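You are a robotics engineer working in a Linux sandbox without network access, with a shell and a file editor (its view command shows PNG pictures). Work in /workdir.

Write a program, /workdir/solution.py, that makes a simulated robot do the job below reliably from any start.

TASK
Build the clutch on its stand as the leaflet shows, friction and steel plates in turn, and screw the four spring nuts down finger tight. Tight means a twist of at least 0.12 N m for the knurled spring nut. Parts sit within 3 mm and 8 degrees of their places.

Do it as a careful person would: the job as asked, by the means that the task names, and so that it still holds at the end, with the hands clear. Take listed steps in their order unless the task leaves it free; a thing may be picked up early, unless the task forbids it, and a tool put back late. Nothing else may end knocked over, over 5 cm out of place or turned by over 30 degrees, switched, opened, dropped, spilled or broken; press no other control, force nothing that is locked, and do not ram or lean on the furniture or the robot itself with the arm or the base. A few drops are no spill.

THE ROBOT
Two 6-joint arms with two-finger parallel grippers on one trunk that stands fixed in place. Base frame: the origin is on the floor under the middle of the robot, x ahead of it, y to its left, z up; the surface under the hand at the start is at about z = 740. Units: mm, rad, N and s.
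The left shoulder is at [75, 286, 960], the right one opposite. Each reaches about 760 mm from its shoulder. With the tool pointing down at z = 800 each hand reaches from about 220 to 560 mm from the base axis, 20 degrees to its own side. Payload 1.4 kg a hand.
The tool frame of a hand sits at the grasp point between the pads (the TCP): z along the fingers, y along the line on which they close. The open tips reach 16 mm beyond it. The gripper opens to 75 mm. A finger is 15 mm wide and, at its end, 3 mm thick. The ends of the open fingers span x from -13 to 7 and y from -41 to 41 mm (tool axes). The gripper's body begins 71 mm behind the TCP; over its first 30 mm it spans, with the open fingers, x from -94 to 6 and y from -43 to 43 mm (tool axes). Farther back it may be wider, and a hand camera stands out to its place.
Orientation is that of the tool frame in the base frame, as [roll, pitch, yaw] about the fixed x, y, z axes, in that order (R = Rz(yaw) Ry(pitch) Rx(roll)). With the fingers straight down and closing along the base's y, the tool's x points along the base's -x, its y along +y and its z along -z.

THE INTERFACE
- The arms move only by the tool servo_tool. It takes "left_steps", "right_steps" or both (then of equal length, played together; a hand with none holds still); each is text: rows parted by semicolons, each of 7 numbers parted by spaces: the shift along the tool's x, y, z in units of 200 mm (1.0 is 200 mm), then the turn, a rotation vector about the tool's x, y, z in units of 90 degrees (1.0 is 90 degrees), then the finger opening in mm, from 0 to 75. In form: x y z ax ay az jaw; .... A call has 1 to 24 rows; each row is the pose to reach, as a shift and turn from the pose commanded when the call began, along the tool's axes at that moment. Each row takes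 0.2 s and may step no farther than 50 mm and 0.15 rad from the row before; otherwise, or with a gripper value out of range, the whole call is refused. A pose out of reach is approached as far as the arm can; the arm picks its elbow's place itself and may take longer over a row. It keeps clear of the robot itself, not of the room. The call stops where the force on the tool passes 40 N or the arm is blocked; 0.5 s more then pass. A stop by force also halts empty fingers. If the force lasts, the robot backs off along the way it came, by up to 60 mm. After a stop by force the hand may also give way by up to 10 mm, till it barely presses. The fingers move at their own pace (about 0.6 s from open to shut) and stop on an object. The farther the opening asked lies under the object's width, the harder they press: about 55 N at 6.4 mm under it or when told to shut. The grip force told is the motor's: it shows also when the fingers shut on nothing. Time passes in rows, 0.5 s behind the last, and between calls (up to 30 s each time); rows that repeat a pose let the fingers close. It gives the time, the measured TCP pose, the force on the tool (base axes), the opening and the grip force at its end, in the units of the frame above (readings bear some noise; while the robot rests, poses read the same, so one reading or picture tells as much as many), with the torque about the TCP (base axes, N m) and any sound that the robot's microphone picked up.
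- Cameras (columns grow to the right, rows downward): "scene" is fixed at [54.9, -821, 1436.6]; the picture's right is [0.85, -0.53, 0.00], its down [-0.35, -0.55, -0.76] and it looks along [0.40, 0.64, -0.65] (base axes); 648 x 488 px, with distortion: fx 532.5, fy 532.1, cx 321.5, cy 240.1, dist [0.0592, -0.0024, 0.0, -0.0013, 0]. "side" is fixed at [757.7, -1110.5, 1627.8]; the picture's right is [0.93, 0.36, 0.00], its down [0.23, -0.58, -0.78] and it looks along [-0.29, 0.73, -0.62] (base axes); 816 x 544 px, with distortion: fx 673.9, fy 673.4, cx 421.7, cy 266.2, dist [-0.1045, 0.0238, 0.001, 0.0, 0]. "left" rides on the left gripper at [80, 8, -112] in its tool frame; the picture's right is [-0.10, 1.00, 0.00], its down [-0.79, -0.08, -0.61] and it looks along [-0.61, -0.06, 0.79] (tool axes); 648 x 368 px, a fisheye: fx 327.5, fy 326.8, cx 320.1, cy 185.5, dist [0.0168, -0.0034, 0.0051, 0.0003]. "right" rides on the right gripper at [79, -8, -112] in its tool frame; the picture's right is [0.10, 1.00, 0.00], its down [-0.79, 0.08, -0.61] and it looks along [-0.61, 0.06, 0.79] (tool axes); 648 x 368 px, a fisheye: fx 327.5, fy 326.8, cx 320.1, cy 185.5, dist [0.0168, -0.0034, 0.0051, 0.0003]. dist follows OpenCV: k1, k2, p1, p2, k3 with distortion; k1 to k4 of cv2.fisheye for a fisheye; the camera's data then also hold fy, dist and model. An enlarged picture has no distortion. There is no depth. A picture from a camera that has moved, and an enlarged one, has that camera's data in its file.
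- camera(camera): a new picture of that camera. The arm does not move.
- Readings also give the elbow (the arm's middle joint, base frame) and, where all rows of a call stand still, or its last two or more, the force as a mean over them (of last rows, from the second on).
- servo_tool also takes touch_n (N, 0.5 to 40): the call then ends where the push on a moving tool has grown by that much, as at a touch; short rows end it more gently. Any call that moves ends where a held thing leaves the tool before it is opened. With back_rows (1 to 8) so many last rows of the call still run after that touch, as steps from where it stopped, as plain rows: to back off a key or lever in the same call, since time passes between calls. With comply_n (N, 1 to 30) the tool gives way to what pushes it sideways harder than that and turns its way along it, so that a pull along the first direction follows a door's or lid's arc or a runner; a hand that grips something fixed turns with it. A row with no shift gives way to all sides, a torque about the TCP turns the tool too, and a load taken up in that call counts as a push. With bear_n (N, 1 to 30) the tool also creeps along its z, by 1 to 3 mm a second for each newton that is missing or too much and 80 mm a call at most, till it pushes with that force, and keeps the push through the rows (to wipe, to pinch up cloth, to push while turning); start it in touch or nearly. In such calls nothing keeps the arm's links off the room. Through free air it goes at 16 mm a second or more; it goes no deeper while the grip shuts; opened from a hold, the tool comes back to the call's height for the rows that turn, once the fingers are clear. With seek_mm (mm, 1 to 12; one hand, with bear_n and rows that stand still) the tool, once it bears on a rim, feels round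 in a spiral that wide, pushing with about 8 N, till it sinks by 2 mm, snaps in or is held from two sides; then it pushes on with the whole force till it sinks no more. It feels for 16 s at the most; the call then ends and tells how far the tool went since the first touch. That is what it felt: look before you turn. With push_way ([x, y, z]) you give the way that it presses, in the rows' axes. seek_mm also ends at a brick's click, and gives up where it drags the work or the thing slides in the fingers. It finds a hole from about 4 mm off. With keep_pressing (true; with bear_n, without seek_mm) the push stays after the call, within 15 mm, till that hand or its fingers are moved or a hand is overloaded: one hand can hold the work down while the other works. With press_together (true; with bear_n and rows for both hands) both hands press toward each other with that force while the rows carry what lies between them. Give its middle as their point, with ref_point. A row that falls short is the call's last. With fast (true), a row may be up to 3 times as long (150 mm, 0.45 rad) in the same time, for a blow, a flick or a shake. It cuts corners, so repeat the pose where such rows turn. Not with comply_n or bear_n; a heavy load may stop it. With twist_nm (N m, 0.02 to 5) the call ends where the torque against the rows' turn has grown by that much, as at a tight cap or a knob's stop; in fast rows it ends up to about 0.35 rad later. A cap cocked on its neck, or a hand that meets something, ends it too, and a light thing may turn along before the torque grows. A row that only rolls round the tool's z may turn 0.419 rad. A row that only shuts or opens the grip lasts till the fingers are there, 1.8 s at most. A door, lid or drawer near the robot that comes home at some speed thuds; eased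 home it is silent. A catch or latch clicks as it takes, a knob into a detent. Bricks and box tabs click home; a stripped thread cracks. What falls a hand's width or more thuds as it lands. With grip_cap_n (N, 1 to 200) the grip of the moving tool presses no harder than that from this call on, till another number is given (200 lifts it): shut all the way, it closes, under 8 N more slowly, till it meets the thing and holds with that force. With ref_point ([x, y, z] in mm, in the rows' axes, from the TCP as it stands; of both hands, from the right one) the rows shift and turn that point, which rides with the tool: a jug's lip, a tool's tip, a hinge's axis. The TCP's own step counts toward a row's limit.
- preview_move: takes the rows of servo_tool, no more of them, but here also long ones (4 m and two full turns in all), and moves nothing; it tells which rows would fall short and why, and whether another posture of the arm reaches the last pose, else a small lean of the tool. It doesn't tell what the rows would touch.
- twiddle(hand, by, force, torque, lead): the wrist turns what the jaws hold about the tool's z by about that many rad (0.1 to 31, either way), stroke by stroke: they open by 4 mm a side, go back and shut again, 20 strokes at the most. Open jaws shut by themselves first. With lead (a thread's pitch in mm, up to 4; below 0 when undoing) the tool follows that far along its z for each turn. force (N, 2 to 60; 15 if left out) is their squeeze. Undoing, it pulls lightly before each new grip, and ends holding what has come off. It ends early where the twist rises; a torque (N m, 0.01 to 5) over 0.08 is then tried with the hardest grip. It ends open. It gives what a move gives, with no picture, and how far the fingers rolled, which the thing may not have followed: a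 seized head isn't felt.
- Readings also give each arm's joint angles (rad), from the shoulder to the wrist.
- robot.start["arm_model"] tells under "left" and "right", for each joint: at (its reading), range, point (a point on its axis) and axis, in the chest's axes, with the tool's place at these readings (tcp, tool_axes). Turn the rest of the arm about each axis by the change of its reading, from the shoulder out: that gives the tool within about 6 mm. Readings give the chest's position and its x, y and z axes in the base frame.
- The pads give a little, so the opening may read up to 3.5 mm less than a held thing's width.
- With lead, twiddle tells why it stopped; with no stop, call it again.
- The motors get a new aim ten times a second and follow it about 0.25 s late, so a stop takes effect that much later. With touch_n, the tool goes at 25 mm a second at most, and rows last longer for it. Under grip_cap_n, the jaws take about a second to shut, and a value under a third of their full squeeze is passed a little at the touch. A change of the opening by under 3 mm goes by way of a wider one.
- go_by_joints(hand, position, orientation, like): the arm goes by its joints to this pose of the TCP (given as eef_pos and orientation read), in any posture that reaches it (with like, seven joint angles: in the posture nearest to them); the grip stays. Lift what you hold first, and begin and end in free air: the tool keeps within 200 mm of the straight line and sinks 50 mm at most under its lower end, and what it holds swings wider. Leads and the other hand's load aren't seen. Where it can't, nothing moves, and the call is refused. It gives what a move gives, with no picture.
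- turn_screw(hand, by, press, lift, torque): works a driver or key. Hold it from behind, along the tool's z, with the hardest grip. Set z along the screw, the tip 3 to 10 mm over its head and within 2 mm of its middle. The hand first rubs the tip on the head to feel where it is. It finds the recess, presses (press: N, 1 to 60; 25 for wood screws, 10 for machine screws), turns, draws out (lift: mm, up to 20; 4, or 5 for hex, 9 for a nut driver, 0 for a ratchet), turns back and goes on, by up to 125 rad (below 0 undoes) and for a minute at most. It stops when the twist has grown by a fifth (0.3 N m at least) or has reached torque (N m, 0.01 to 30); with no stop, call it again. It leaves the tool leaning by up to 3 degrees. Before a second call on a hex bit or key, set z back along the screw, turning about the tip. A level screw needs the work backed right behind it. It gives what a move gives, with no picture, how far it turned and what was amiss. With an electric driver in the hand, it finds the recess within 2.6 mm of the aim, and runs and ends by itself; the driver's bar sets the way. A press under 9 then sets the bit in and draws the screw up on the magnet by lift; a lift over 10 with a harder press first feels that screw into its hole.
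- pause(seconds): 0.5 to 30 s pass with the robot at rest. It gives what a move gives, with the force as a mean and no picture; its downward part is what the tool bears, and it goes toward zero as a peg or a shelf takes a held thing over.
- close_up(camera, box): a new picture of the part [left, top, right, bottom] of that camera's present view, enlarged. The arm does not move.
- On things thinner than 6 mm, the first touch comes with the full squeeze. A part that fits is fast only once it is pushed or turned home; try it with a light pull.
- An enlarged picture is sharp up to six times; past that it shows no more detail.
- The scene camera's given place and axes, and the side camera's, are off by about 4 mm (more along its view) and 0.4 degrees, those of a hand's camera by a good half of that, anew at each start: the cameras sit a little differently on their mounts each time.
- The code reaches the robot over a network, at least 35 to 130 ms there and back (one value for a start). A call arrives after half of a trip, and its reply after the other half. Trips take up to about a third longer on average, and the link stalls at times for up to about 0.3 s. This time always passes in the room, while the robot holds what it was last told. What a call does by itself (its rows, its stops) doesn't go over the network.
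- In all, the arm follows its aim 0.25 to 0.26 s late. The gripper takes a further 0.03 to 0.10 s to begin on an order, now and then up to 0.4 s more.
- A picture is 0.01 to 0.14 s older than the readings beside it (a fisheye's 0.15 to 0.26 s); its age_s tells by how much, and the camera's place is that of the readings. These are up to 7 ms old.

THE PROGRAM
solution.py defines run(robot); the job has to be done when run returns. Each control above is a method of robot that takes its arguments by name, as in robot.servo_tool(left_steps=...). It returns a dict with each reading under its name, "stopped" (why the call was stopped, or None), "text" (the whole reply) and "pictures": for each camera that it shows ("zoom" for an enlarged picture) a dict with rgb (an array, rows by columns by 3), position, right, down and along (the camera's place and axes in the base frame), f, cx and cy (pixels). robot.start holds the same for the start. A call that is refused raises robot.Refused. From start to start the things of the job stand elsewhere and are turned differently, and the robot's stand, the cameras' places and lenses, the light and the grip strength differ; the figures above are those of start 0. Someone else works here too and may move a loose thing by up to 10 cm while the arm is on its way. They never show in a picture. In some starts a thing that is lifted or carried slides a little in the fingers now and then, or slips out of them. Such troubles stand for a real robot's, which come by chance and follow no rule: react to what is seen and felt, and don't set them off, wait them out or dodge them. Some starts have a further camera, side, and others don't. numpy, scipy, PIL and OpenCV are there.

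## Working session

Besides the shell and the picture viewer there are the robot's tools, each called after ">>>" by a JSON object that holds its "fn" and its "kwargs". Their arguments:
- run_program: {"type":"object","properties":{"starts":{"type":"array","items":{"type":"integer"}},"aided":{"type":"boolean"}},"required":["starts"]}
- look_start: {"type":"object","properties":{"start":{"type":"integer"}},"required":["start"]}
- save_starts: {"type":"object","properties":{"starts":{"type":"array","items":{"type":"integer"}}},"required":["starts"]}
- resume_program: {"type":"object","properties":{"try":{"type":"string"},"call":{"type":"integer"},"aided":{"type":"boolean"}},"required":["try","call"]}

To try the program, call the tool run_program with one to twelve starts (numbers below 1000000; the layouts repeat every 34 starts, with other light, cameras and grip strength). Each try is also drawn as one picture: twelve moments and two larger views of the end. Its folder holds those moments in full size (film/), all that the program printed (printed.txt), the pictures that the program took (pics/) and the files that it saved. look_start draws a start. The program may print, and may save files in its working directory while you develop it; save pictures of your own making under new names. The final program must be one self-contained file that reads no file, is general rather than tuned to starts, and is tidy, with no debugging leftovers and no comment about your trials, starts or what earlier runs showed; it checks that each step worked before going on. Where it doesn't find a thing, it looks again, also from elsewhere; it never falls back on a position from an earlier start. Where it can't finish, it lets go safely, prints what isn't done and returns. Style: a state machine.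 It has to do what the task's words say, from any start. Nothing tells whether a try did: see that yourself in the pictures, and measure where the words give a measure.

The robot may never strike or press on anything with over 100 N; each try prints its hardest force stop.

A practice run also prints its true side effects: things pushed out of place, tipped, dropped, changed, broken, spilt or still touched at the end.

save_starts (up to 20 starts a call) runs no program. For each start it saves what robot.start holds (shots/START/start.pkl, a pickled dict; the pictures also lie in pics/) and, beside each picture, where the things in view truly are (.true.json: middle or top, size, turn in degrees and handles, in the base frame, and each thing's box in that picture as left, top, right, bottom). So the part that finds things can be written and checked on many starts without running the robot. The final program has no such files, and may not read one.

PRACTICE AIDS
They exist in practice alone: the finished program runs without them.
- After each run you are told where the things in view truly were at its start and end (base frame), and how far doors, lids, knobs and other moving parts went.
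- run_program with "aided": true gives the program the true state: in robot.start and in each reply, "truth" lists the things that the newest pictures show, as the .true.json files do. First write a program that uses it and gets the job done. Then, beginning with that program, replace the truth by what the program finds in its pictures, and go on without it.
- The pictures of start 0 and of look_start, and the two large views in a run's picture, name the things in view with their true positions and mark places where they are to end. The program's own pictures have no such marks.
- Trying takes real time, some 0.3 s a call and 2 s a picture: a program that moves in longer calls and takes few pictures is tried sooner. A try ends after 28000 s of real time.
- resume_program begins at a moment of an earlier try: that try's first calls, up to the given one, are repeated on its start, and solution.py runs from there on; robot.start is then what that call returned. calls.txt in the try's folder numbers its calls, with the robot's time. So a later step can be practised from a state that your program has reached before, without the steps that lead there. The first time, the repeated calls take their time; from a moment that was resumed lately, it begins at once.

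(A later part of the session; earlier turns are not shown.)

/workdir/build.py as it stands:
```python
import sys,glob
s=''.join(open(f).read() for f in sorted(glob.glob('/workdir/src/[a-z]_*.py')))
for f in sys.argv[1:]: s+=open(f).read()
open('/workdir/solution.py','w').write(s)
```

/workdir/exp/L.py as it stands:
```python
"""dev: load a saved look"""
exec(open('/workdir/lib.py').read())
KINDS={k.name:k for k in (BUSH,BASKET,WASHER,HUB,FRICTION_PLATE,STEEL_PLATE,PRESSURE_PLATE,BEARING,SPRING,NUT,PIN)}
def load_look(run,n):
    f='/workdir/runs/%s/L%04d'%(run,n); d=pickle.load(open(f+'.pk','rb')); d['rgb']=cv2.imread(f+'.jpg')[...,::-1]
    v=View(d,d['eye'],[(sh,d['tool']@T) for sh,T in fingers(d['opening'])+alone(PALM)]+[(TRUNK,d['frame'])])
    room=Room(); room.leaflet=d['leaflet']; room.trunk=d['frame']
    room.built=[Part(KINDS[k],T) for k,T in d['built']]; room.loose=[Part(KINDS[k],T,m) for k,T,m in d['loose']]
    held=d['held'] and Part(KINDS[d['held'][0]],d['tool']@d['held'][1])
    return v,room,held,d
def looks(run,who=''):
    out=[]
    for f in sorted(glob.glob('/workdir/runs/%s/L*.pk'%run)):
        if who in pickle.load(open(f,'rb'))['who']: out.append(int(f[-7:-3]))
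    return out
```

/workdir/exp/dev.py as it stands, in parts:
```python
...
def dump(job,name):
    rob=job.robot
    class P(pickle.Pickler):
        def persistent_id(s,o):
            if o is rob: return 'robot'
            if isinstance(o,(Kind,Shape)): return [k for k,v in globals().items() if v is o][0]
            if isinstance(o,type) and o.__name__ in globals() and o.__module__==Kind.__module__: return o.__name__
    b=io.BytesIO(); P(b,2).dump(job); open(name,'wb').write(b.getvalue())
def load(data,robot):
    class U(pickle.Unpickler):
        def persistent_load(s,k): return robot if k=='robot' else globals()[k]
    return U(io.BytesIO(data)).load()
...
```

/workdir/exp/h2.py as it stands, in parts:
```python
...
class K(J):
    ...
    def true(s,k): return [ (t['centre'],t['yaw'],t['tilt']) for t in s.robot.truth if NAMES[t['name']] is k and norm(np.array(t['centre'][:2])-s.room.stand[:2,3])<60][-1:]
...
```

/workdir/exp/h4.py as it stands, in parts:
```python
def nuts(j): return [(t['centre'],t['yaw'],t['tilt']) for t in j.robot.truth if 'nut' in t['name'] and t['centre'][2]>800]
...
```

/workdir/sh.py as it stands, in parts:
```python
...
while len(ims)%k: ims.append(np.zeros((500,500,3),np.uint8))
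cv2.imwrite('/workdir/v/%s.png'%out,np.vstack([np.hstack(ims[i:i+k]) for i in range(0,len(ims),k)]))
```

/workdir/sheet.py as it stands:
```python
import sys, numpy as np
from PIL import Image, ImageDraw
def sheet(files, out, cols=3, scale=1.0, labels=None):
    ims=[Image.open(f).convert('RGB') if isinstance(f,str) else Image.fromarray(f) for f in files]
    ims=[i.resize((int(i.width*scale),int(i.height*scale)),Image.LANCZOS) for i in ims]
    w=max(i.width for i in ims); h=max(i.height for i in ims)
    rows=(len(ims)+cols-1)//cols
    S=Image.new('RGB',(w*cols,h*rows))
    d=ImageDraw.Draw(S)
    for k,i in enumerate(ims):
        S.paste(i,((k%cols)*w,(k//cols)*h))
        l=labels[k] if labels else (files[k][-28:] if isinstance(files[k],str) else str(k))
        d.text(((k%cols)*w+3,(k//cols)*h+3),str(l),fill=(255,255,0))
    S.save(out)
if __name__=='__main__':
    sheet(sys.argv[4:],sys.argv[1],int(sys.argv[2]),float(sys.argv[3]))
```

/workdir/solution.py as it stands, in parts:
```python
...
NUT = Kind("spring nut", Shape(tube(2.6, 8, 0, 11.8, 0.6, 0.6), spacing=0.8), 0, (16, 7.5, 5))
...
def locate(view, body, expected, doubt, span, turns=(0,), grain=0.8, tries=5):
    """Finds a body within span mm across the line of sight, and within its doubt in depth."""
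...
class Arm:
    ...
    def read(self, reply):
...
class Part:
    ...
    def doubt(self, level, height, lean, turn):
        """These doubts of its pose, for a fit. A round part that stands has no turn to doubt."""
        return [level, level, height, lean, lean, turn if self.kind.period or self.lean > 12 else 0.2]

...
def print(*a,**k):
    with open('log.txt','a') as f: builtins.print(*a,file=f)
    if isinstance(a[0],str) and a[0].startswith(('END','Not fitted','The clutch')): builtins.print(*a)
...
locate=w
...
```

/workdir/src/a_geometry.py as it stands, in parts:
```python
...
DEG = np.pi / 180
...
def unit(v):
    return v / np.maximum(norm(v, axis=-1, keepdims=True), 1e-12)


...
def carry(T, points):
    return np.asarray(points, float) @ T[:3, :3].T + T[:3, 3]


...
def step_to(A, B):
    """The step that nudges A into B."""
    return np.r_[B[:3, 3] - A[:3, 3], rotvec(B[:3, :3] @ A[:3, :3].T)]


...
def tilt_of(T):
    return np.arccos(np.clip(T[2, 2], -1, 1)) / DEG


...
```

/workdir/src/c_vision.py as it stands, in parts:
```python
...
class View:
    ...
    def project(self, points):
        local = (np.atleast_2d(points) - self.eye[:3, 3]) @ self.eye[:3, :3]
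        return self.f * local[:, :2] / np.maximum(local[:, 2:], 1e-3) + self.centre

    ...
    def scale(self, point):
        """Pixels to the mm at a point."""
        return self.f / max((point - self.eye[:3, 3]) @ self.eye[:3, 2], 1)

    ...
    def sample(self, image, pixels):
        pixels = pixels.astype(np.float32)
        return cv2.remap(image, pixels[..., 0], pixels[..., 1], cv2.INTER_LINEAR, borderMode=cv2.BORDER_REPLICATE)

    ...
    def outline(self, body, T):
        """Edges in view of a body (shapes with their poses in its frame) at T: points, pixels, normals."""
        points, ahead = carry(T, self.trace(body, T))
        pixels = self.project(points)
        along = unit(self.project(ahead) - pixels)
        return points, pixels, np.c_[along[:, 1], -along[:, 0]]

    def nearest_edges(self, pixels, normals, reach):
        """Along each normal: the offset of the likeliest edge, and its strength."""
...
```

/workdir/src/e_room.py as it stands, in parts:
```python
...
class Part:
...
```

View /workdir/v/a.png

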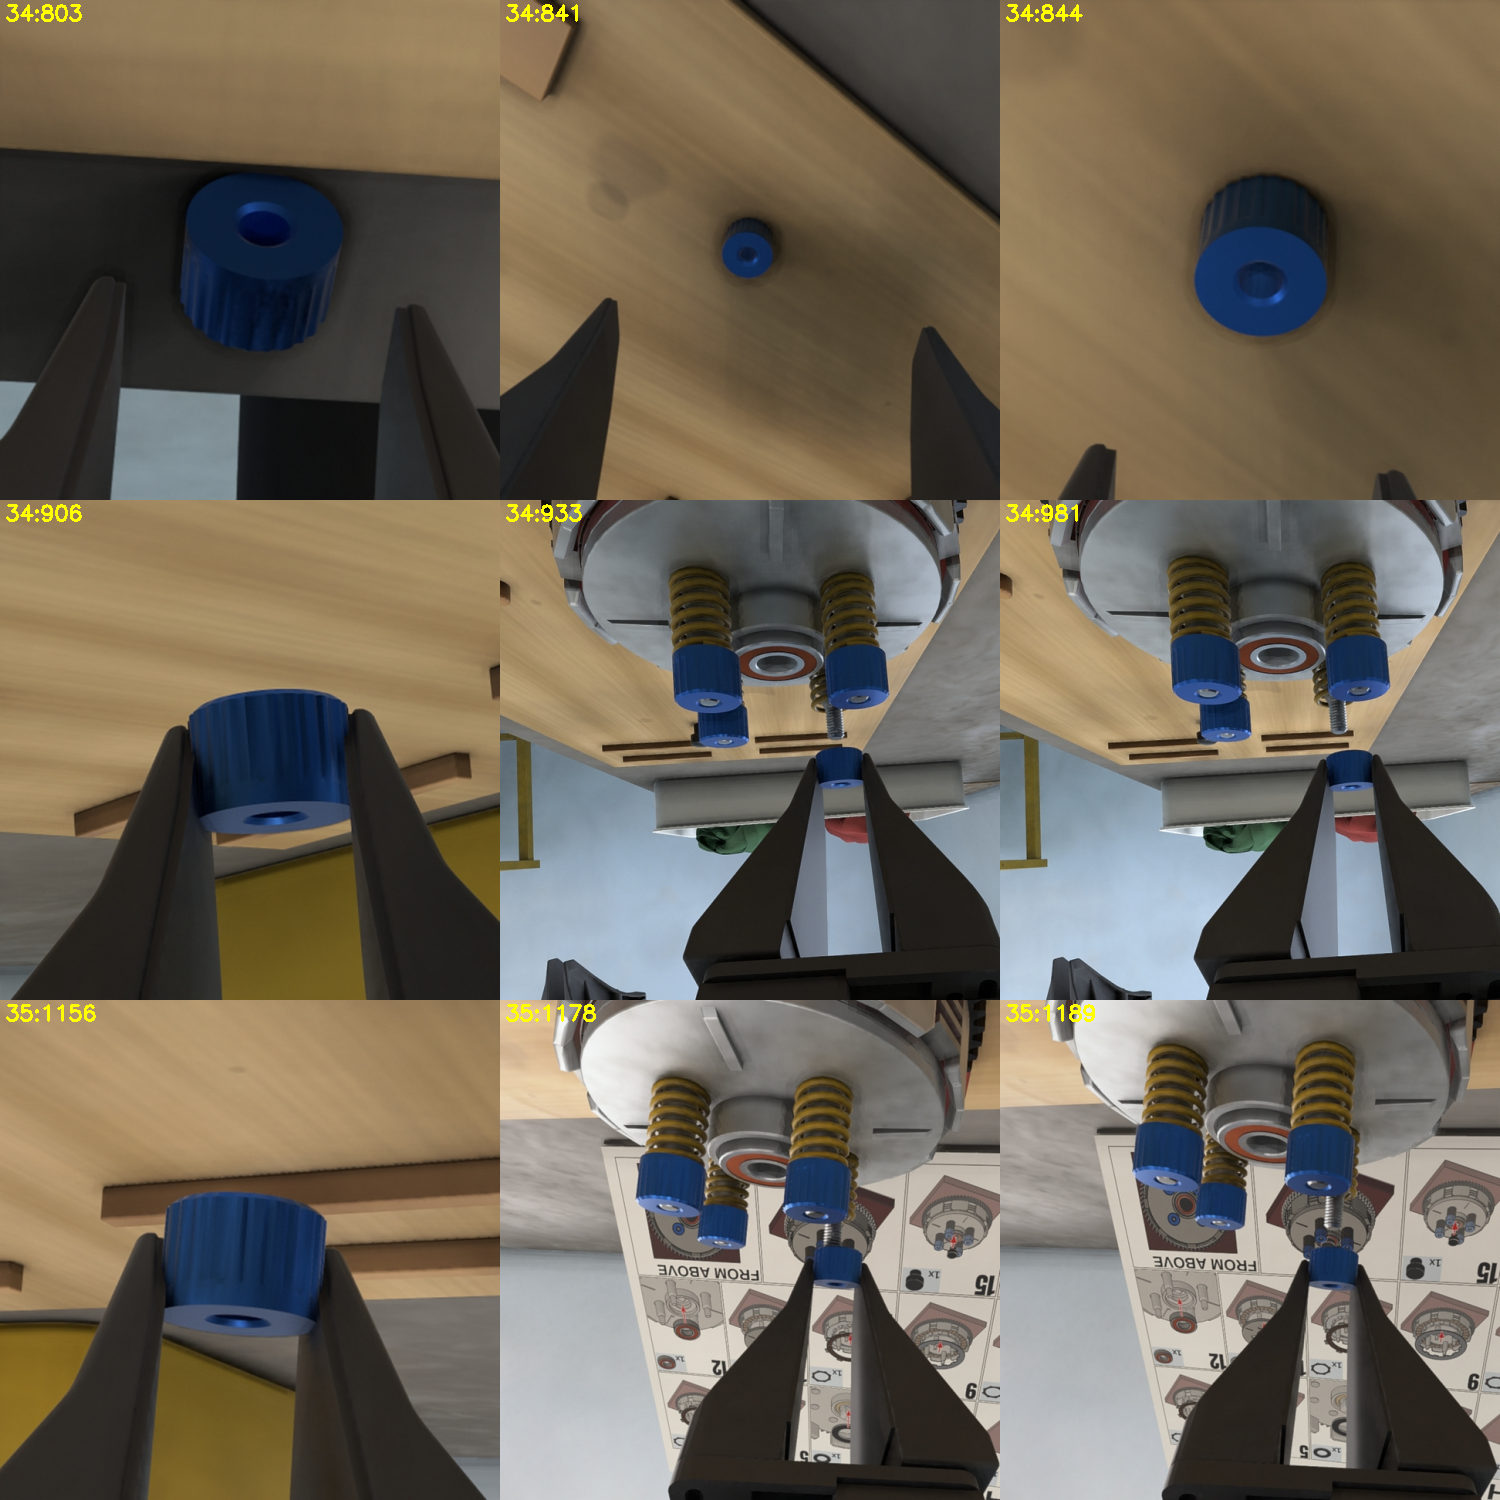

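View /workdir/v/b.png

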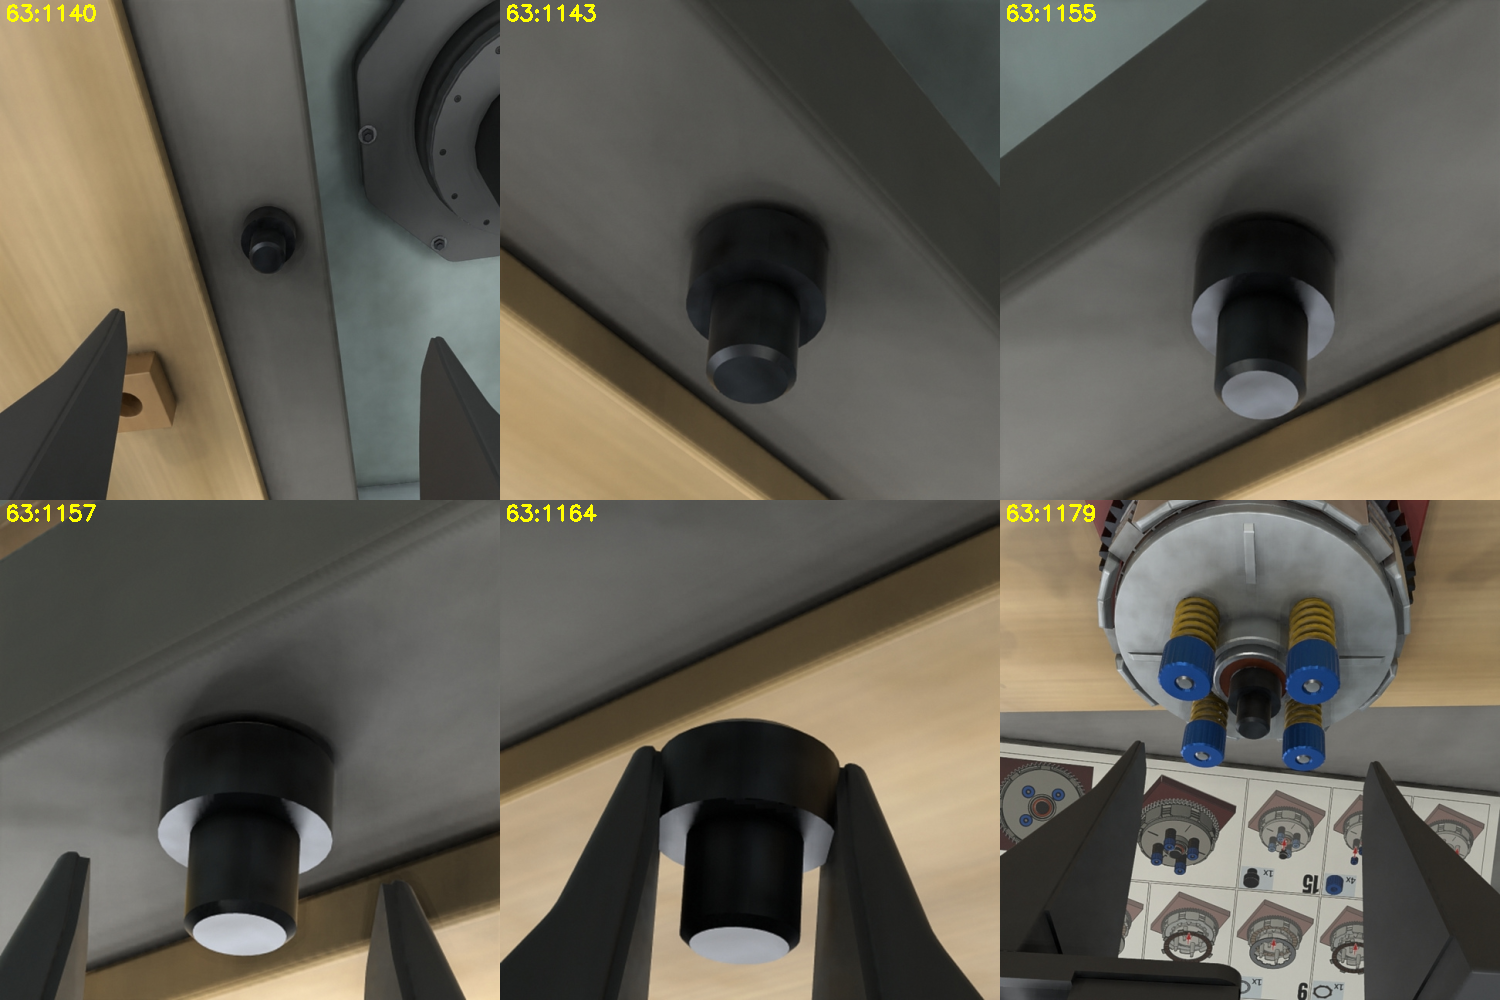

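```bash
cd /workdir; python3 build.py; cp solution.py /tmp/sol039.py; head -c 600 lib.py; echo; cat > exp/n1.py <<'EOF'
exec(open('/workdir/exp/L.py').read())
import re
rows=[]
for run in sorted(glob.glob('/workdir/runs/039_*')):
    r=run.split('/')[-1]; kind=None
    for l in open(run+'/log.txt'):
        m=re.match(r'\[(\d+)\].* #(\d+) PICK \w+ (\w+)\[(.*?)\] t(\d+)',l)
        if m: kind=m.group(3); pick=int(m.group(1)); step=int(m.group(2)); mid=np.array(m.group(4).split(),float)
        m=re.match(r'   L(\d+) (part|hold)',l)
        if m and kind=='spring_nut': rows.append((r,int(m.group(1)),m.group(2),pick,step,mid))
print(len(rows))
out=[]
for r,n,what,pick,step,mid in rows:
    v,room,held,d=load_look(r,n)
    p=held or min([p for p in room.loose if p.kind is NUT],key=lambda p:norm(p.middle-mid))
    if not held: v.neighbours=room.fixture
    f=locate(v,NUT.detail,p.T,p.doubt(6,3,2,4),10,(0,),0.5)
    out.append((r,n,what,pick,step,f.T,f.match))
pickle.dump(out,open('/workdir/v/nuts.pk','wb'))
EOF
cp /tmp/sol039.py lib.py; cat exp/dev.py >> lib.py; tail -30 exp/L.py | grep -n "def " ; time python3 exp/n1.py
```

```text
"""dev: exec the source modules into one namespace, plus drawing helpers"""
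import glob as _g
for _f in sorted(_g.glob('/workdir/src/[a-z]_*.py')): exec(compile(open(_f).read(),_f,'exec'))
import pickle,sys,time,json,glob,os
from sheet import sheet
np.set_printoptions(precision=2,suppress=True,linewidth=200)
def draw(view,items,up=1,gain=1.0):
    im=np.clip(view.rgb*gain,0,255).astype(np.uint8)
    if up!=1: im=cv2.resize(im,None,fx=up,fy=up,interpolation=cv2.INTER_CUBIC)
    for body,T in items:
        P,px,n=view.outline(body,T)
        if not len(P): continue
        off,st=view.nearest_e
4:def load_look(run,n):
11:def looks(run,who=''):Traceback (most recent call last):
  File "/workdir/exp/n1.py", line 4, in <module>
    for run in sorted(glob.glob('/workdir/runs/039_*')):
                      ^^^^
NameError: name 'glob' is not defined. Did you forget to import 'glob'?

real	0m0.622s
user	0m0.679s
sys	0m0.075s
```

```bash
cd /workdir; cat sheet.py; cat > lib.py <<'EOF'
"""dev: exec the source modules into one namespace, plus drawing helpers"""
import glob as _g
for _f in sorted(_g.glob('/workdir/src/[a-z]_*.py')): exec(compile(open(_f).read(),_f,'exec'))
import pickle,sys,time,json,glob,os
from sheet import sheet
np.set_printoptions(precision=2,suppress=True,linewidth=200)
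def draw(view,items,up=1,gain=1.0):
    im=np.clip(view.rgb*gain,0,255).astype(np.uint8)
    if up!=1: im=cv2.resize(im,None,fx=up,fy=up,interpolation=cv2.INTER_CUBIC)
    for body,T in items:
        P,px,n=view.outline(body,T)
        if not len(P): continue
        off,st=view.nearest_edges(px,n,2)
        for u,o,s in zip(px,off,st):
            x,y=np.round((u+0.5)*up-0.5).astype(int); im[y:y+2,x:x+2]=(0,255,0) if s>0 and abs(o)<1.0 else (255,0,255)
    return im
def show(T): return step_to(np.eye(4),T)/[1,1,1,DEG,DEG,DEG]
def tile(ims,name,k=4,size=360,labels=None):
    out=[]
    for i,im in enumerate(ims):
        s=size/max(im.shape[:2]); im=cv2.resize(np.ascontiguousarray(im),None,fx=s,fy=s,interpolation=cv2.INTER_AREA); c=np.zeros((size,size,3),np.uint8); c[:im.shape[0],:im.shape[1]]=im[:size,:size]
        if labels: cv2.putText(c,labels[i],(4,14),0,0.45,(255,255,0),1)
        out.append(c)
    while len(out)%k: out.append(np.zeros((size,size,3),np.uint8))
    cv2.imwrite('/workdir/v/%s.png'%name,np.vstack([np.hstack(out[i:i+k]) for i in range(0,len(out),k)])[...,::-1])
def crop(v,im,T,kind,m=1.5):
    c=v.project(Part(kind,T).middle)[0].astype(int); h=int(m*v.scale(T[:3,3])*max(kind.radius,kind.height/2+2))
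    p=np.pad(im,((h,h),(h,h),(0,0))); return p[c[1]:c[1]+2*h,c[0]:c[0]+2*h]
EOF
cat exp/kd.py | head -8; time PYTHONPATH=. python3 exp/n1.py
```

```text
import sys, numpy as np
from PIL import Image, ImageDraw
def sheet(files, out, cols=3, scale=1.0, labels=None):
    ims=[Image.open(f).convert('RGB') if isinstance(f,str) else Image.fromarray(f) for f in files]
    ims=[i.resize((int(i.width*scale),int(i.height*scale)),Image.LANCZOS) for i in ims]
    w=max(i.width for i in ims); h=max(i.height for i in ims)
    rows=(len(ims)+cols-1)//cols
    S=Image.new('RGB',(w*cols,h*rows))
    d=ImageDraw.Draw(S)
    for k,i in enumerate(ims):
        S.paste(i,((k%cols)*w,(k//cols)*h))
        l=labels[k] if labels else (files[k][-28:] if isinstance(files[k],str) else str(k))
        d.text(((k%cols)*w+3,(k//cols)*h+3),str(l),fill=(255,255,0))
    S.save(out)
if __name__=='__main__':
    sheet(sys.argv[4:],sys.argv[1],int(sys.argv[2]),float(sys.argv[3]))
exec(open('/workdir/lib.py').read())
def kdata():
    out={}
    for f in sorted(glob.glob('/workdir/runs/03[0-9]_start*/k1.pkl')):
        d=pickle.load(open(f,'rb')); n=int(f.split('start')[1].split('/')[0])
        for e in d['D']:
            e['rgb']=cv2.imdecode(e['png'],1)
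        out[n]=dTraceback (most recent call last):
  File "/workdir/exp/n1.py", line 1, in <module>
    exec(open('/workdir/exp/L.py').read())
    ~~~~^^^^^^^^^^^^^^^^^^^^^^^^^^^^^^^^^^
  File "<string>", line 2, in <module>
  File "<string>", line 3, in <module>
  File "/workdir/src/a_geometry.py", line 4, in <module>
    import cv2
ModuleNotFoundError: No module named 'cv2'

real	0m0.037s
user	0m0.033s
sys	0m0.004s
```

```bash
cd /workdir; echo $PYTHONPATH; sed -i '2i import sys; sys.path.insert(0,"/workdir")' lib.py; time python3 exp/n1.py
```

```text
230
real	0m17.775s
user	0m17.648s
sys	0m0.276s
```

```bash
cd /workdir; cat > exp/n2.py <<'EOF'
exec(open('/workdir/exp/L.py').read())
D=pickle.load(open('v/nuts.pk','rb'))
def unwrap(v,T):
    e=carry(inv(T),v.eye[:3,3]); a=np.arctan2(e[1],e[0])+np.arange(-60,61,1.0)*DEG; z=np.arange(-1,13,0.2)
    P=np.stack(np.broadcast_arrays(7.9*np.cos(a),7.9*np.sin(a),z[:,None]),-1).reshape(-1,3)
    return v.sample(v.rgb,v.project(carry(T,P)).reshape(len(z),-1,2)), np.degrees(np.arccos(abs(unit(e)[2])))
ims=[];seen=set()
for r,n,what,pick,step,T,m in D:
    if (r,pick,what) in seen: continue
    seen.add((r,pick,what))
    v,room,held,d=load_look(r,n)
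    U,ang=unwrap(v,T); U=U/np.median(U.max(2))*130
    im=cv2.resize(U[::-1].clip(0,255).astype(np.uint8),(150,88)); cv2.putText(im,'%s:%d %s %.0f'%(r[-2:],n,what[0],ang),(2,48),0,0.38,(255,255,0),1); ims.append(im)
while len(ims)%10: ims.append(ims[0]*0)
print(len(ims))
cv2.imwrite('v/a.png',np.vstack([np.hstack(ims[i:i+10]) for i in range(0,len(ims),10)])[...,::-1])
EOF
python3 exp/n2.py
```

```text
130
```

View /workdir/v/a.png

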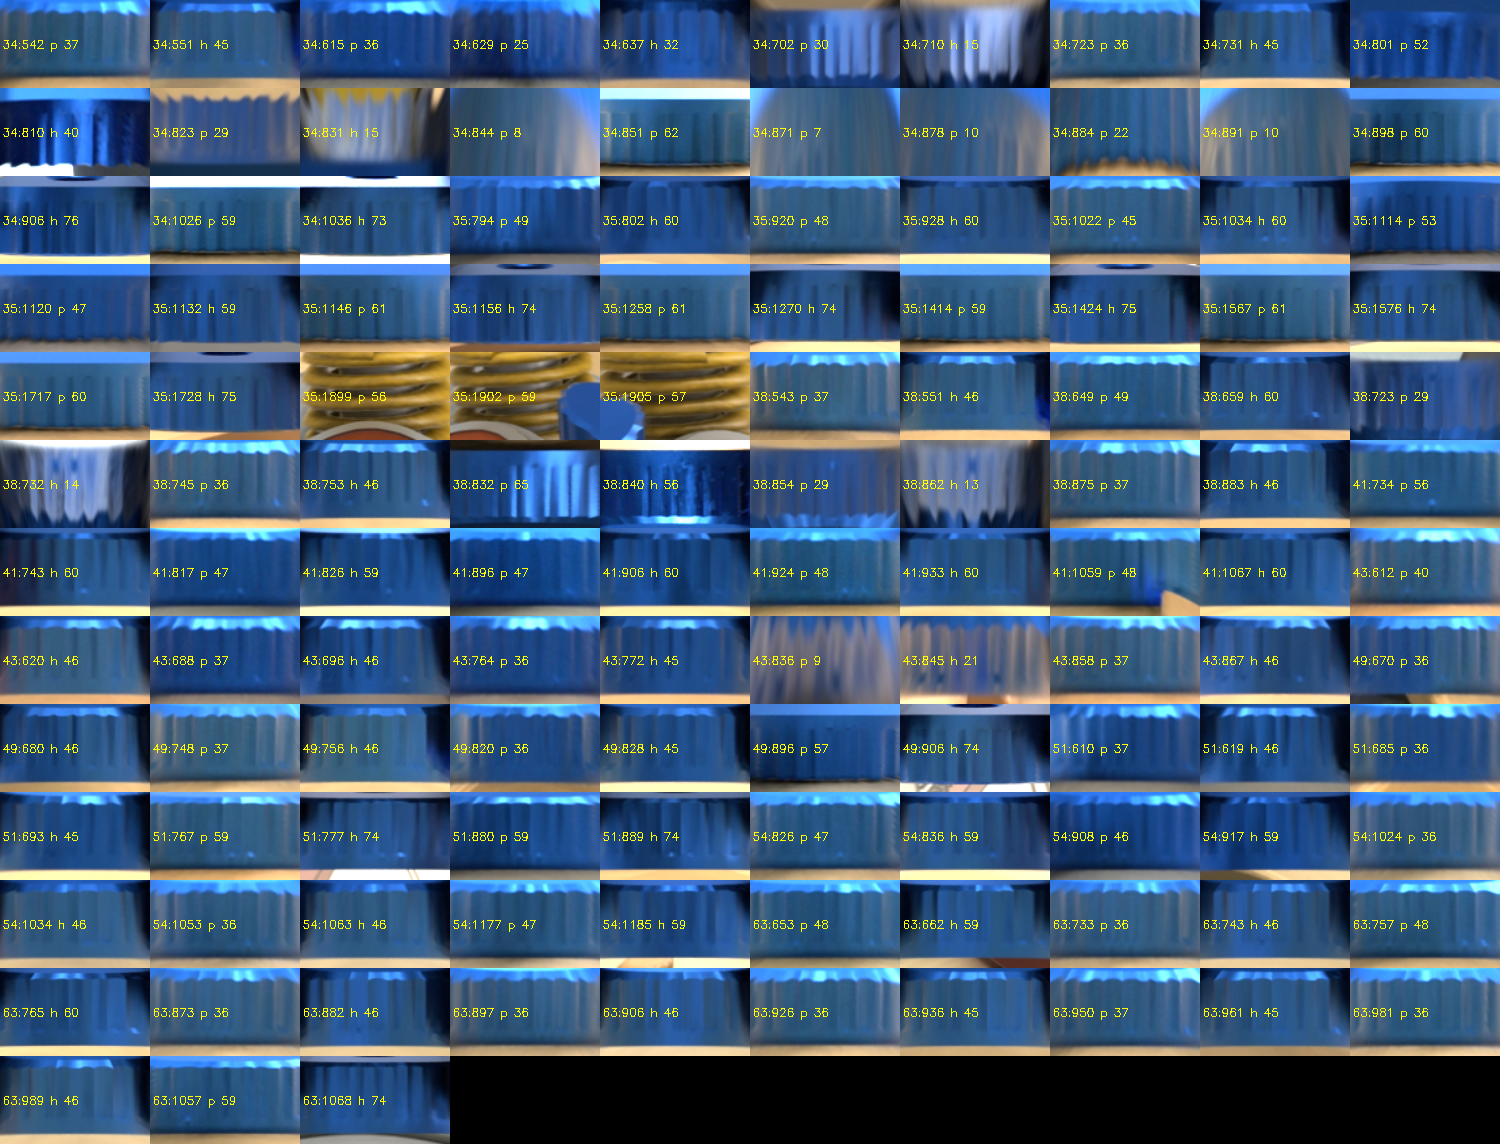

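```bash
cd /workdir; cat > exp/n3.py <<'EOF'
exec(open('/workdir/exp/L.py').read())
D=pickle.load(open('v/nuts.pk','rb'))
def amps(v,T,N=24):
    e=carry(inv(T),v.eye[:3,3]); d=np.arange(-52,53,1.5); a=np.arctan2(e[1],e[0])+d*DEG; z=np.arange(-1,13,0.25)
    P=np.stack(np.broadcast_arrays(7.9*np.cos(a),7.9*np.sin(a),z[:,None]),-1).reshape(-1,3)
    U=v.sample(v.tone,v.project(carry(T,P)).reshape(len(z),-1,2))
    w=np.hanning(len(a)-1)*np.exp(1j*N*a[1:])
    return z,norm(np.abs(np.einsum('zac,a->zc',np.diff(U,axis=1),w)),axis=1), np.degrees(np.arccos(abs(unit(e)[2])))
R=[]
for r,n,what,pick,step,T,m in D:
    v,room,held,d=load_look(r,n)
    z,A,ang=amps(v,T); R.append((r,n,what,pick,step,T,m,z,A,ang,[amps(v,T,N)[1][8:-8].mean() for N in (16,18,20,22,24,26,28,30)]))
pickle.dump(R,open('v/nuts2.pk','wb'))
print(np.mean([x[-1] for x in R],0))
for name,f in (('up',lambda x:x[0][-2:] in ('51','54','41','63')),('down',lambda x:x[0][-2:]=='35' and 1110<x[1]<1800 or x[0][-2:]=='49' and x[1]>890)):
    print(name); print(np.c_[z,np.percentile([x[8] for x in R if f(x)],(10,50,90),axis=0).T][::2].T.round(1))
EOF
python3 exp/n3.py
```

```text
[ 9.59 12.82 17.5  20.89 21.44 20.25 18.03 15.2 ]
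up
[[ -1.   -0.5   0.    0.5   1.    1.5   2.    2.5   3.    3.5   4.    4.5   5.    5.5   6.    6.5   7.    7.5   8.    8.5   9.    9.5  10.   10.5  11.   11.5  12.   12.5]
 [  1.2   1.2   1.2   2.6   2.    2.4   3.2   4.5   7.7   7.7   7.3   7.6   7.5   8.2   8.    8.3   8.    8.2   7.7   7.1   7.1   7.1   5.8   6.2  18.5  18.5  10.1   1.3]
 [  2.5   2.5   3.1   5.5   3.4   3.9   5.1   9.2  12.6  15.5  15.   15.3  15.7  16.8  15.7  16.7  16.7  16.8  17.4  18.4  18.6  19.   17.2  17.1  74.5  46.5  37.    2.3]
 [ 50.3  49.9  46.9  25.6   4.9   6.7   8.4  14.6  30.9  28.3  29.9  29.5  30.4  31.7  33.2  35.5  34.1  33.9  33.5  35.   35.5  36.7  37.5  34.6 155.7  80.1  58.1   7.3]]
down
[[-1.  -0.5  0.   0.5  1.   1.5  2.   2.5  3.   3.5  4.   4.5  5.   5.5  6.   6.5  7.   7.5  8.   8.5  9.   9.5 10.  10.5 11.  11.5 12.  12.5]
 [ 1.7  1.6  1.6  3.  14.  22.2 20.6 21.4 21.3 20.9 20.7 20.7 21.4 21.8 21.6 20.7 21.8 22.5 22.2 22.1 12.6  2.4  2.6  2.   2.1  1.   1.1  1. ]
 [ 2.9  4.3  3.3 19.6 24.2 30.3 30.  31.1 30.6 30.3 30.8 31.3 31.4 31.8 30.8 30.5 31.7 30.6 31.9 32.9 19.5 12.1  5.6  4.   3.8  2.1  2.   1.8]
 [26.9 29.2 33.7 35.1 35.9 38.2 40.8 39.9 40.7 40.  39.9 41.3 41.7 41.7 41.2 39.9 40.  40.5 39.4 40.6 36.3 33.6 10.1  8.   7.4  5.2  4.1 31.7]]
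```

```bash
cd /workdir; cat > exp/n4.py <<'EOF'
exec(open('/workdir/exp/L.py').read())
R=pickle.load(open('v/nuts2.pk','rb'))
last=None
for r,n,what,pick,step,T,m,z,A,ang,_ in R:
    lo,hi=(np.median(A[(z>=a)&(z<=b)]) for a,b in ((0.5,2),(9.75,11.25)))
    lo2,hi2=(np.mean(A[(z>=a)&(z<=b)]) for a,b in ((0.25,2),(9.75,11.5)))
    if (r,pick)!=last: print('\n',r[-2:],pick,'t%3.0f'%tilt_of(T),end=' ')
    last=r,pick
    print('%s%.0f:%+.1f/%+.1f'%(what[0],ang,np.log((hi+1)/(lo+1)),np.log((hi2+1)/(lo2+1))),end='  ')
EOF
python3 exp/n4.py
```

```text
 34 539 t  1 p37:+1.4/+2.3  p41:+1.7/+2.3  h45:+1.5/+2.3  h45:+1.1/+1.7  
 34 612 t  1 p36:+1.6/+2.6  p42:+1.1/+2.6  
 34 626 t  0 p25:+0.5/+0.9  p30:+1.0/+1.2  h32:+0.9/+0.9  h32:+1.4/+1.4  
 34 699 t 90 p30:-2.2/-2.2  p20:-2.2/-2.4  h15:-2.2/-2.3  
 34 720 t  1 p36:+1.1/+2.1  p42:+0.7/+1.9  h45:+1.5/+1.7  h45:+1.7/+1.0  
 34 798 t 90 p52:-1.7/-1.6  p45:-1.2/-1.3  h40:-2.8/-2.9  
 34 820 t 91 p29:+1.7/+2.7  p20:+2.7/+2.9  h15:+2.0/+2.2  
 34 841 t 29 p8:-1.2/-1.2  
 34 848 t  2 p62:-1.3/-1.3  p69:-1.6/-1.4  p73:-1.9/-1.7  
 34 868 t 30 p7:-1.6/-1.5  
 34 875 t 29 p10:-1.1/-1.1  
 34 881 t 25 p22:-0.9/-0.8  
 34 888 t 27 p10:-1.4/-1.4  
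 34 895 t  1 p60:-1.6/-1.7  p65:-1.6/-1.2  h76:-1.9/-1.9  h76:-2.0/-2.1  
 34 1023 t  1 p59:-1.9/-1.6  p69:-2.1/-2.0  h73:-2.1/-1.9  h73:-2.2/-1.8  
 35 791 t  1 p49:+0.9/+1.1  p55:+1.7/+1.5  h60:+2.5/+2.3  h60:+1.7/+0.5  
 35 917 t  1 p48:+0.0/+1.5  p55:+1.1/+1.3  h60:+1.6/+1.6  h60:+2.0/+2.0  
 35 1019 t  1 p45:+0.5/+1.9  p56:+1.1/+1.3  p55:+0.7/+1.4  h60:+1.7/+1.7  h60:+2.2/+2.0  
 35 1111 t  4 p53:-1.6/-1.3  
 35 1117 t  2 p47:-2.0/-2.2  p55:-2.5/-2.2  p56:-2.0/-1.9  h59:-2.1/-2.0  
 35 1143 t  1 p61:-1.5/-1.6  p66:-1.7/-1.0  h74:-1.8/-1.9  h74:-1.4/-1.4  
 35 1255 t  1 p61:-1.9/-2.0  p65:-1.8/-0.9  p69:-1.8/-1.1  h74:-0.5/-0.4  h74:-0.7/-0.5  
 35 1411 t  1 p59:-2.0/-2.0  p66:-2.2/-1.4  h75:-1.3/-1.3  h75:-1.4/-1.3  
 35 1564 t  1 p61:-1.7/-1.8  p66:-2.2/-1.3  h74:-1.0/-0.8  h75:-1.5/-1.4  
 35 1714 t  1 p60:-2.0/-2.0  p67:-1.9/-1.3  h75:-1.5/-1.7  h75:-1.7/-1.8  
 35 1896 t  1 p56:-0.6/-0.7  
 35 1899 t  2 p59:-0.4/-0.5  
 35 1902 t  0 p57:-0.6/-0.8  
 38 540 t  1 p37:+1.0/+1.9  p43:+0.5/+1.0  h46:+1.3/+2.0  h46:+1.1/+1.6  
 38 646 t  0 p49:-0.3/+1.5  p56:-0.1/+1.2  h60:+1.8/+2.0  h60:+1.2/+1.2  
 38 720 t 89 p29:-1.4/-1.3  p20:-1.6/-1.7  h14:-1.5/-1.5  
 38 742 t  0 p36:+1.3/+2.6  p42:+1.8/+2.6  h46:+2.3/+2.5  h46:+1.8/+1.4  
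 38 829 t 90 p65:-2.5/-2.4  p60:-2.9/-2.5  h56:-2.0/-2.2  
 38 851 t 90 p29:-1.6/-1.8  p19:-1.2/-1.6  h13:-2.1/-1.9  
 38 872 t  0 p37:+0.7/+2.2  p43:+1.2/+2.4  h46:+1.7/+2.4  h46:+1.3/+1.7  
 41 731 t  0 p56:+1.1/+1.9  p55:+1.7/+2.0  h60:+2.1/+2.2  h60:+2.0/+1.1  
 41 814 t  1 p47:+0.7/+2.2  p55:+1.4/+2.3  h59:+2.1/+2.4  h60:+1.8/+0.8  
 41 893 t  2 p47:+1.0/+2.2  p55:+1.2/+1.7  h60:+1.5/+1.5  h60:+1.1/+0.8  
 41 921 t  1 p48:+0.8/+1.8  p54:+0.8/+1.5  h60:+1.4/+1.4  h60:+0.7/-0.4  
 41 1056 t  1 p48:+0.2/+0.7  p55:+0.3/+0.6  h60:+1.7/+1.8  h60:+2.4/+2.1  
 43 609 t  1 p40:+1.9/+2.5  p42:+1.2/+2.1  h46:+1.8/+2.2  h46:+2.0/+2.2  
 43 685 t  1 p37:+1.7/+2.4  p42:+1.8/+2.5  h46:+1.9/+2.4  h46:+2.1/+1.7  
 43 761 t  0 p36:+2.3/+2.8  p43:+1.6/+2.4  h45:+2.2/+2.5  h45:+1.9/+2.0  
 43 833 t 42 p9:+0.5/+0.6  p18:+1.4/+1.3  h21:+1.3/+1.4  
 43 855 t  0 p37:+1.4/+2.7  p43:+1.3/+2.5  h46:+1.1/+2.0  h46:+1.2/+0.4  
 49 667 t  1 p36:+1.1/+1.8  p42:+1.4/+1.5  h46:+2.1/+2.3  h46:+2.2/+1.8  
 49 745 t  1 p37:+0.9/+1.9  p42:+0.8/+1.8  h46:+1.0/+1.4  h46:+1.1/+0.0  
 49 817 t  0 p36:+1.3/+2.3  p42:+0.4/+1.8  h45:+1.5/+2.0  h45:+1.6/+0.6  
 49 893 t  0 p57:-1.9/-1.8  p69:-2.2/-2.1  h74:-1.4/-1.5  h71:-0.4/-0.8  
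 51 607 t  0 p37:+1.9/+2.7  p42:+2.0/+2.7  h46:+2.7/+2.9  h46:+2.3/+1.1  
 51 682 t  0 p36:+1.3/+2.8  p42:+0.9/+2.4  h45:+1.5/+2.6  h46:+1.9/+2.4  
 51 764 t  1 p59:+1.0/+2.0  p71:+0.8/+1.4  h74:+0.8/+0.9  h74:+0.7/+0.3  
 51 877 t  1 p59:+1.8/+1.9  p69:+1.7/+1.8  h74:+2.3/+2.1  h74:+1.9/+1.0  
 54 823 t  1 p47:+0.6/+2.1  p56:+0.4/+1.2  h59:+1.8/+2.0  h59:+2.2/+1.5  
 54 905 t  1 p46:+1.2/+2.1  p55:+0.9/+1.6  h59:+2.3/+2.0  h59:+2.0/+1.9  
 54 1021 t  1 p36:+0.8/+2.1  p42:+0.7/+2.1  h46:+1.4/+2.0  h46:+1.5/+0.5  
 54 1050 t  0 p36:+0.9/+2.0  p42:+0.4/+2.4  h46:+1.4/+2.1  h46:+1.2/+0.6  
 54 1174 t  1 p47:-0.0/+2.5  p55:+0.2/+1.6  h59:+1.5/+1.5  h59:+1.6/+1.2  
 63 650 t  0 p48:+0.6/+2.2  p55:+0.7/+2.0  h59:+1.1/+1.0  h59:+1.8/+0.6  
 63 730 t  1 p36:+0.2/+2.0  p42:+1.1/+2.4  h46:+1.9/+2.2  
 63 754 t  0 p48:-0.4/+1.5  p56:+0.4/+1.3  h60:+1.6/+1.9  h60:+1.7/+2.1  
 63 870 t  1 p36:+0.4/+2.3  p42:+0.6/+2.1  h46:+1.7/+2.1  
 63 894 t  1 p36:+1.2/+2.1  p42:+1.5/+2.4  h46:+1.6/+2.1  h46:+1.5/+1.6  
 63 923 t  1 p36:+1.0/+2.4  p42:+1.0/+2.4  h45:+1.4/+2.2  
 63 947 t  0 p37:+1.2/+2.5  p43:+1.4/+2.4  h45:+1.6/+2.2  h45:+1.7/+0.8  
 63 978 t  1 p36:+0.0/+2.2  p42:+1.0/+2.2  h46:+1.8/+2.5  h46:+1.5/+1.0  
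 63 1054 t  0 p59:+1.4/+1.5  p68:+1.5/+1.5  h74:+2.2/+2.0  h74:+1.0/-0.1  
```

```bash
cd /workdir; ls shots | tr '\n' ' '; cat > exp/lay.py <<'EOF'
import json,glob,sys,numpy as np
for n in range(34):
    T={}
    for f in glob.glob(f'/workdir/shots/{n}/pics/*.true.json'):
        j=json.load(open(f)); j=j if isinstance(j,list) else j['things']
        for t in j: T[(t['name'],tuple(t['centre']))]=t
    T=list(T.values()); w=[t for t in T if t['name']=='thrust washer'][0]['centre']; S=np.array([w[0]+187,w[1]-112,766.])
    out=[]
    for t in T:
        c=np.array(t['centre'])
        if t['tilt']>8 or c[0]<235 or c[0]>660: out.append('%s(%.0f,%.0f|%.0f,%.0f t%.0f)'%(t['name'].split()[-1],*(c-S)[:2],*c[:2],t['tilt']))
    print(n,S[:2].astype(int),'nuts',sum('nut' in t['name'] for t in T),' '.join(out))
EOF
python3 exp/lay.py
```

```text
0 1 10 11 12 13 14 15 16 17 18 19 2 20 21 22 23 24 25 26 27 28 29 3 30 31 32 33 4 5 6 7 8 9 0 [ 500 -110] nuts 0 
1 [600 -60] nuts 0 
2 [500 -60] nuts 0 pin(146,-18|646,-78 t76)
3 [ 500 -160] nuts 0 bearing(-229,-348|271,-508 t43)
4 [ 500 -110] nuts 0 bush(-236,-109|264,-219 t34)
5 [ 450 -160] nuts 0 bearing(-228,-267|222,-427 t45) spring(-240,217|210,57 t0) spring(-244,-176|206,-336 t90)
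6 [ 550 -110] nuts 0 
7 [ 600 -160] nuts 0 spring(-247,85|353,-75 t90) pin(86,-180|686,-340 t0)
8 [ 450 -160] nuts 0 bush(114,283|564,123 t90) spring(-243,-123|207,-283 t0)
9 [ 550 -210] nuts 0 spring(-252,-47|298,-257 t90)
10 [ 600 -160] nuts 0 bearing(86,103|686,-57 t0)
11 [500 -60] nuts 0 
12 [ 550 -160] nuts 0 
13 [500 -60] nuts 0 bush(-249,279|251,219 t90)
14 [ 500 -160] nuts 0 
15 [ 550 -210] nuts 0 bearing(-234,-81|316,-291 t28)
16 [550 -10] nuts 0 
17 [ 550 -110] nuts 0 bush(-236,-102|314,-212 t32) bearing(-228,-213|322,-323 t43) spring(118,-126|668,-236 t90)
18 [ 500 -160] nuts 0 spring(-243,142|257,-18 t90)
19 [ 500 -110] nuts 0 bush(111,63|611,-47 t90)
20 [ 600 -260] nuts 0 bush(-245,-83|355,-343 t90) bearing(-176,-450|424,-710 t27)
21 [ 500 -160] nuts 0 bush(110,198|610,38 t90)
22 [ 550 -160] nuts 0 
23 [ 450 -260] nuts 0 bush(-222,-148|228,-408 t0) spring(115,-124|565,-384 t90)
24 [ 550 -110] nuts 0 
25 [550 -60] nuts 0 
26 [550 -60] nuts 0 
27 [ 500 -260] nuts 0 
28 [ 500 -160] nuts 0 
29 [550 -60] nuts 0 bearing(-231,-338|319,-398 t35) spring(-249,-101|301,-161 t90) pin(-252,-163|298,-223 t180)
30 [ 550 -110] nuts 0 
31 [ 500 -160] nuts 0 bush(112,151|612,-9 t90)
32 [ 500 -210] nuts 0 spring(-253,161|247,-49 t90)
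33 [ 450 -160] nuts 0 bush(-255,310|195,150 t0) spring(-237,74|213,-86 t0)
```

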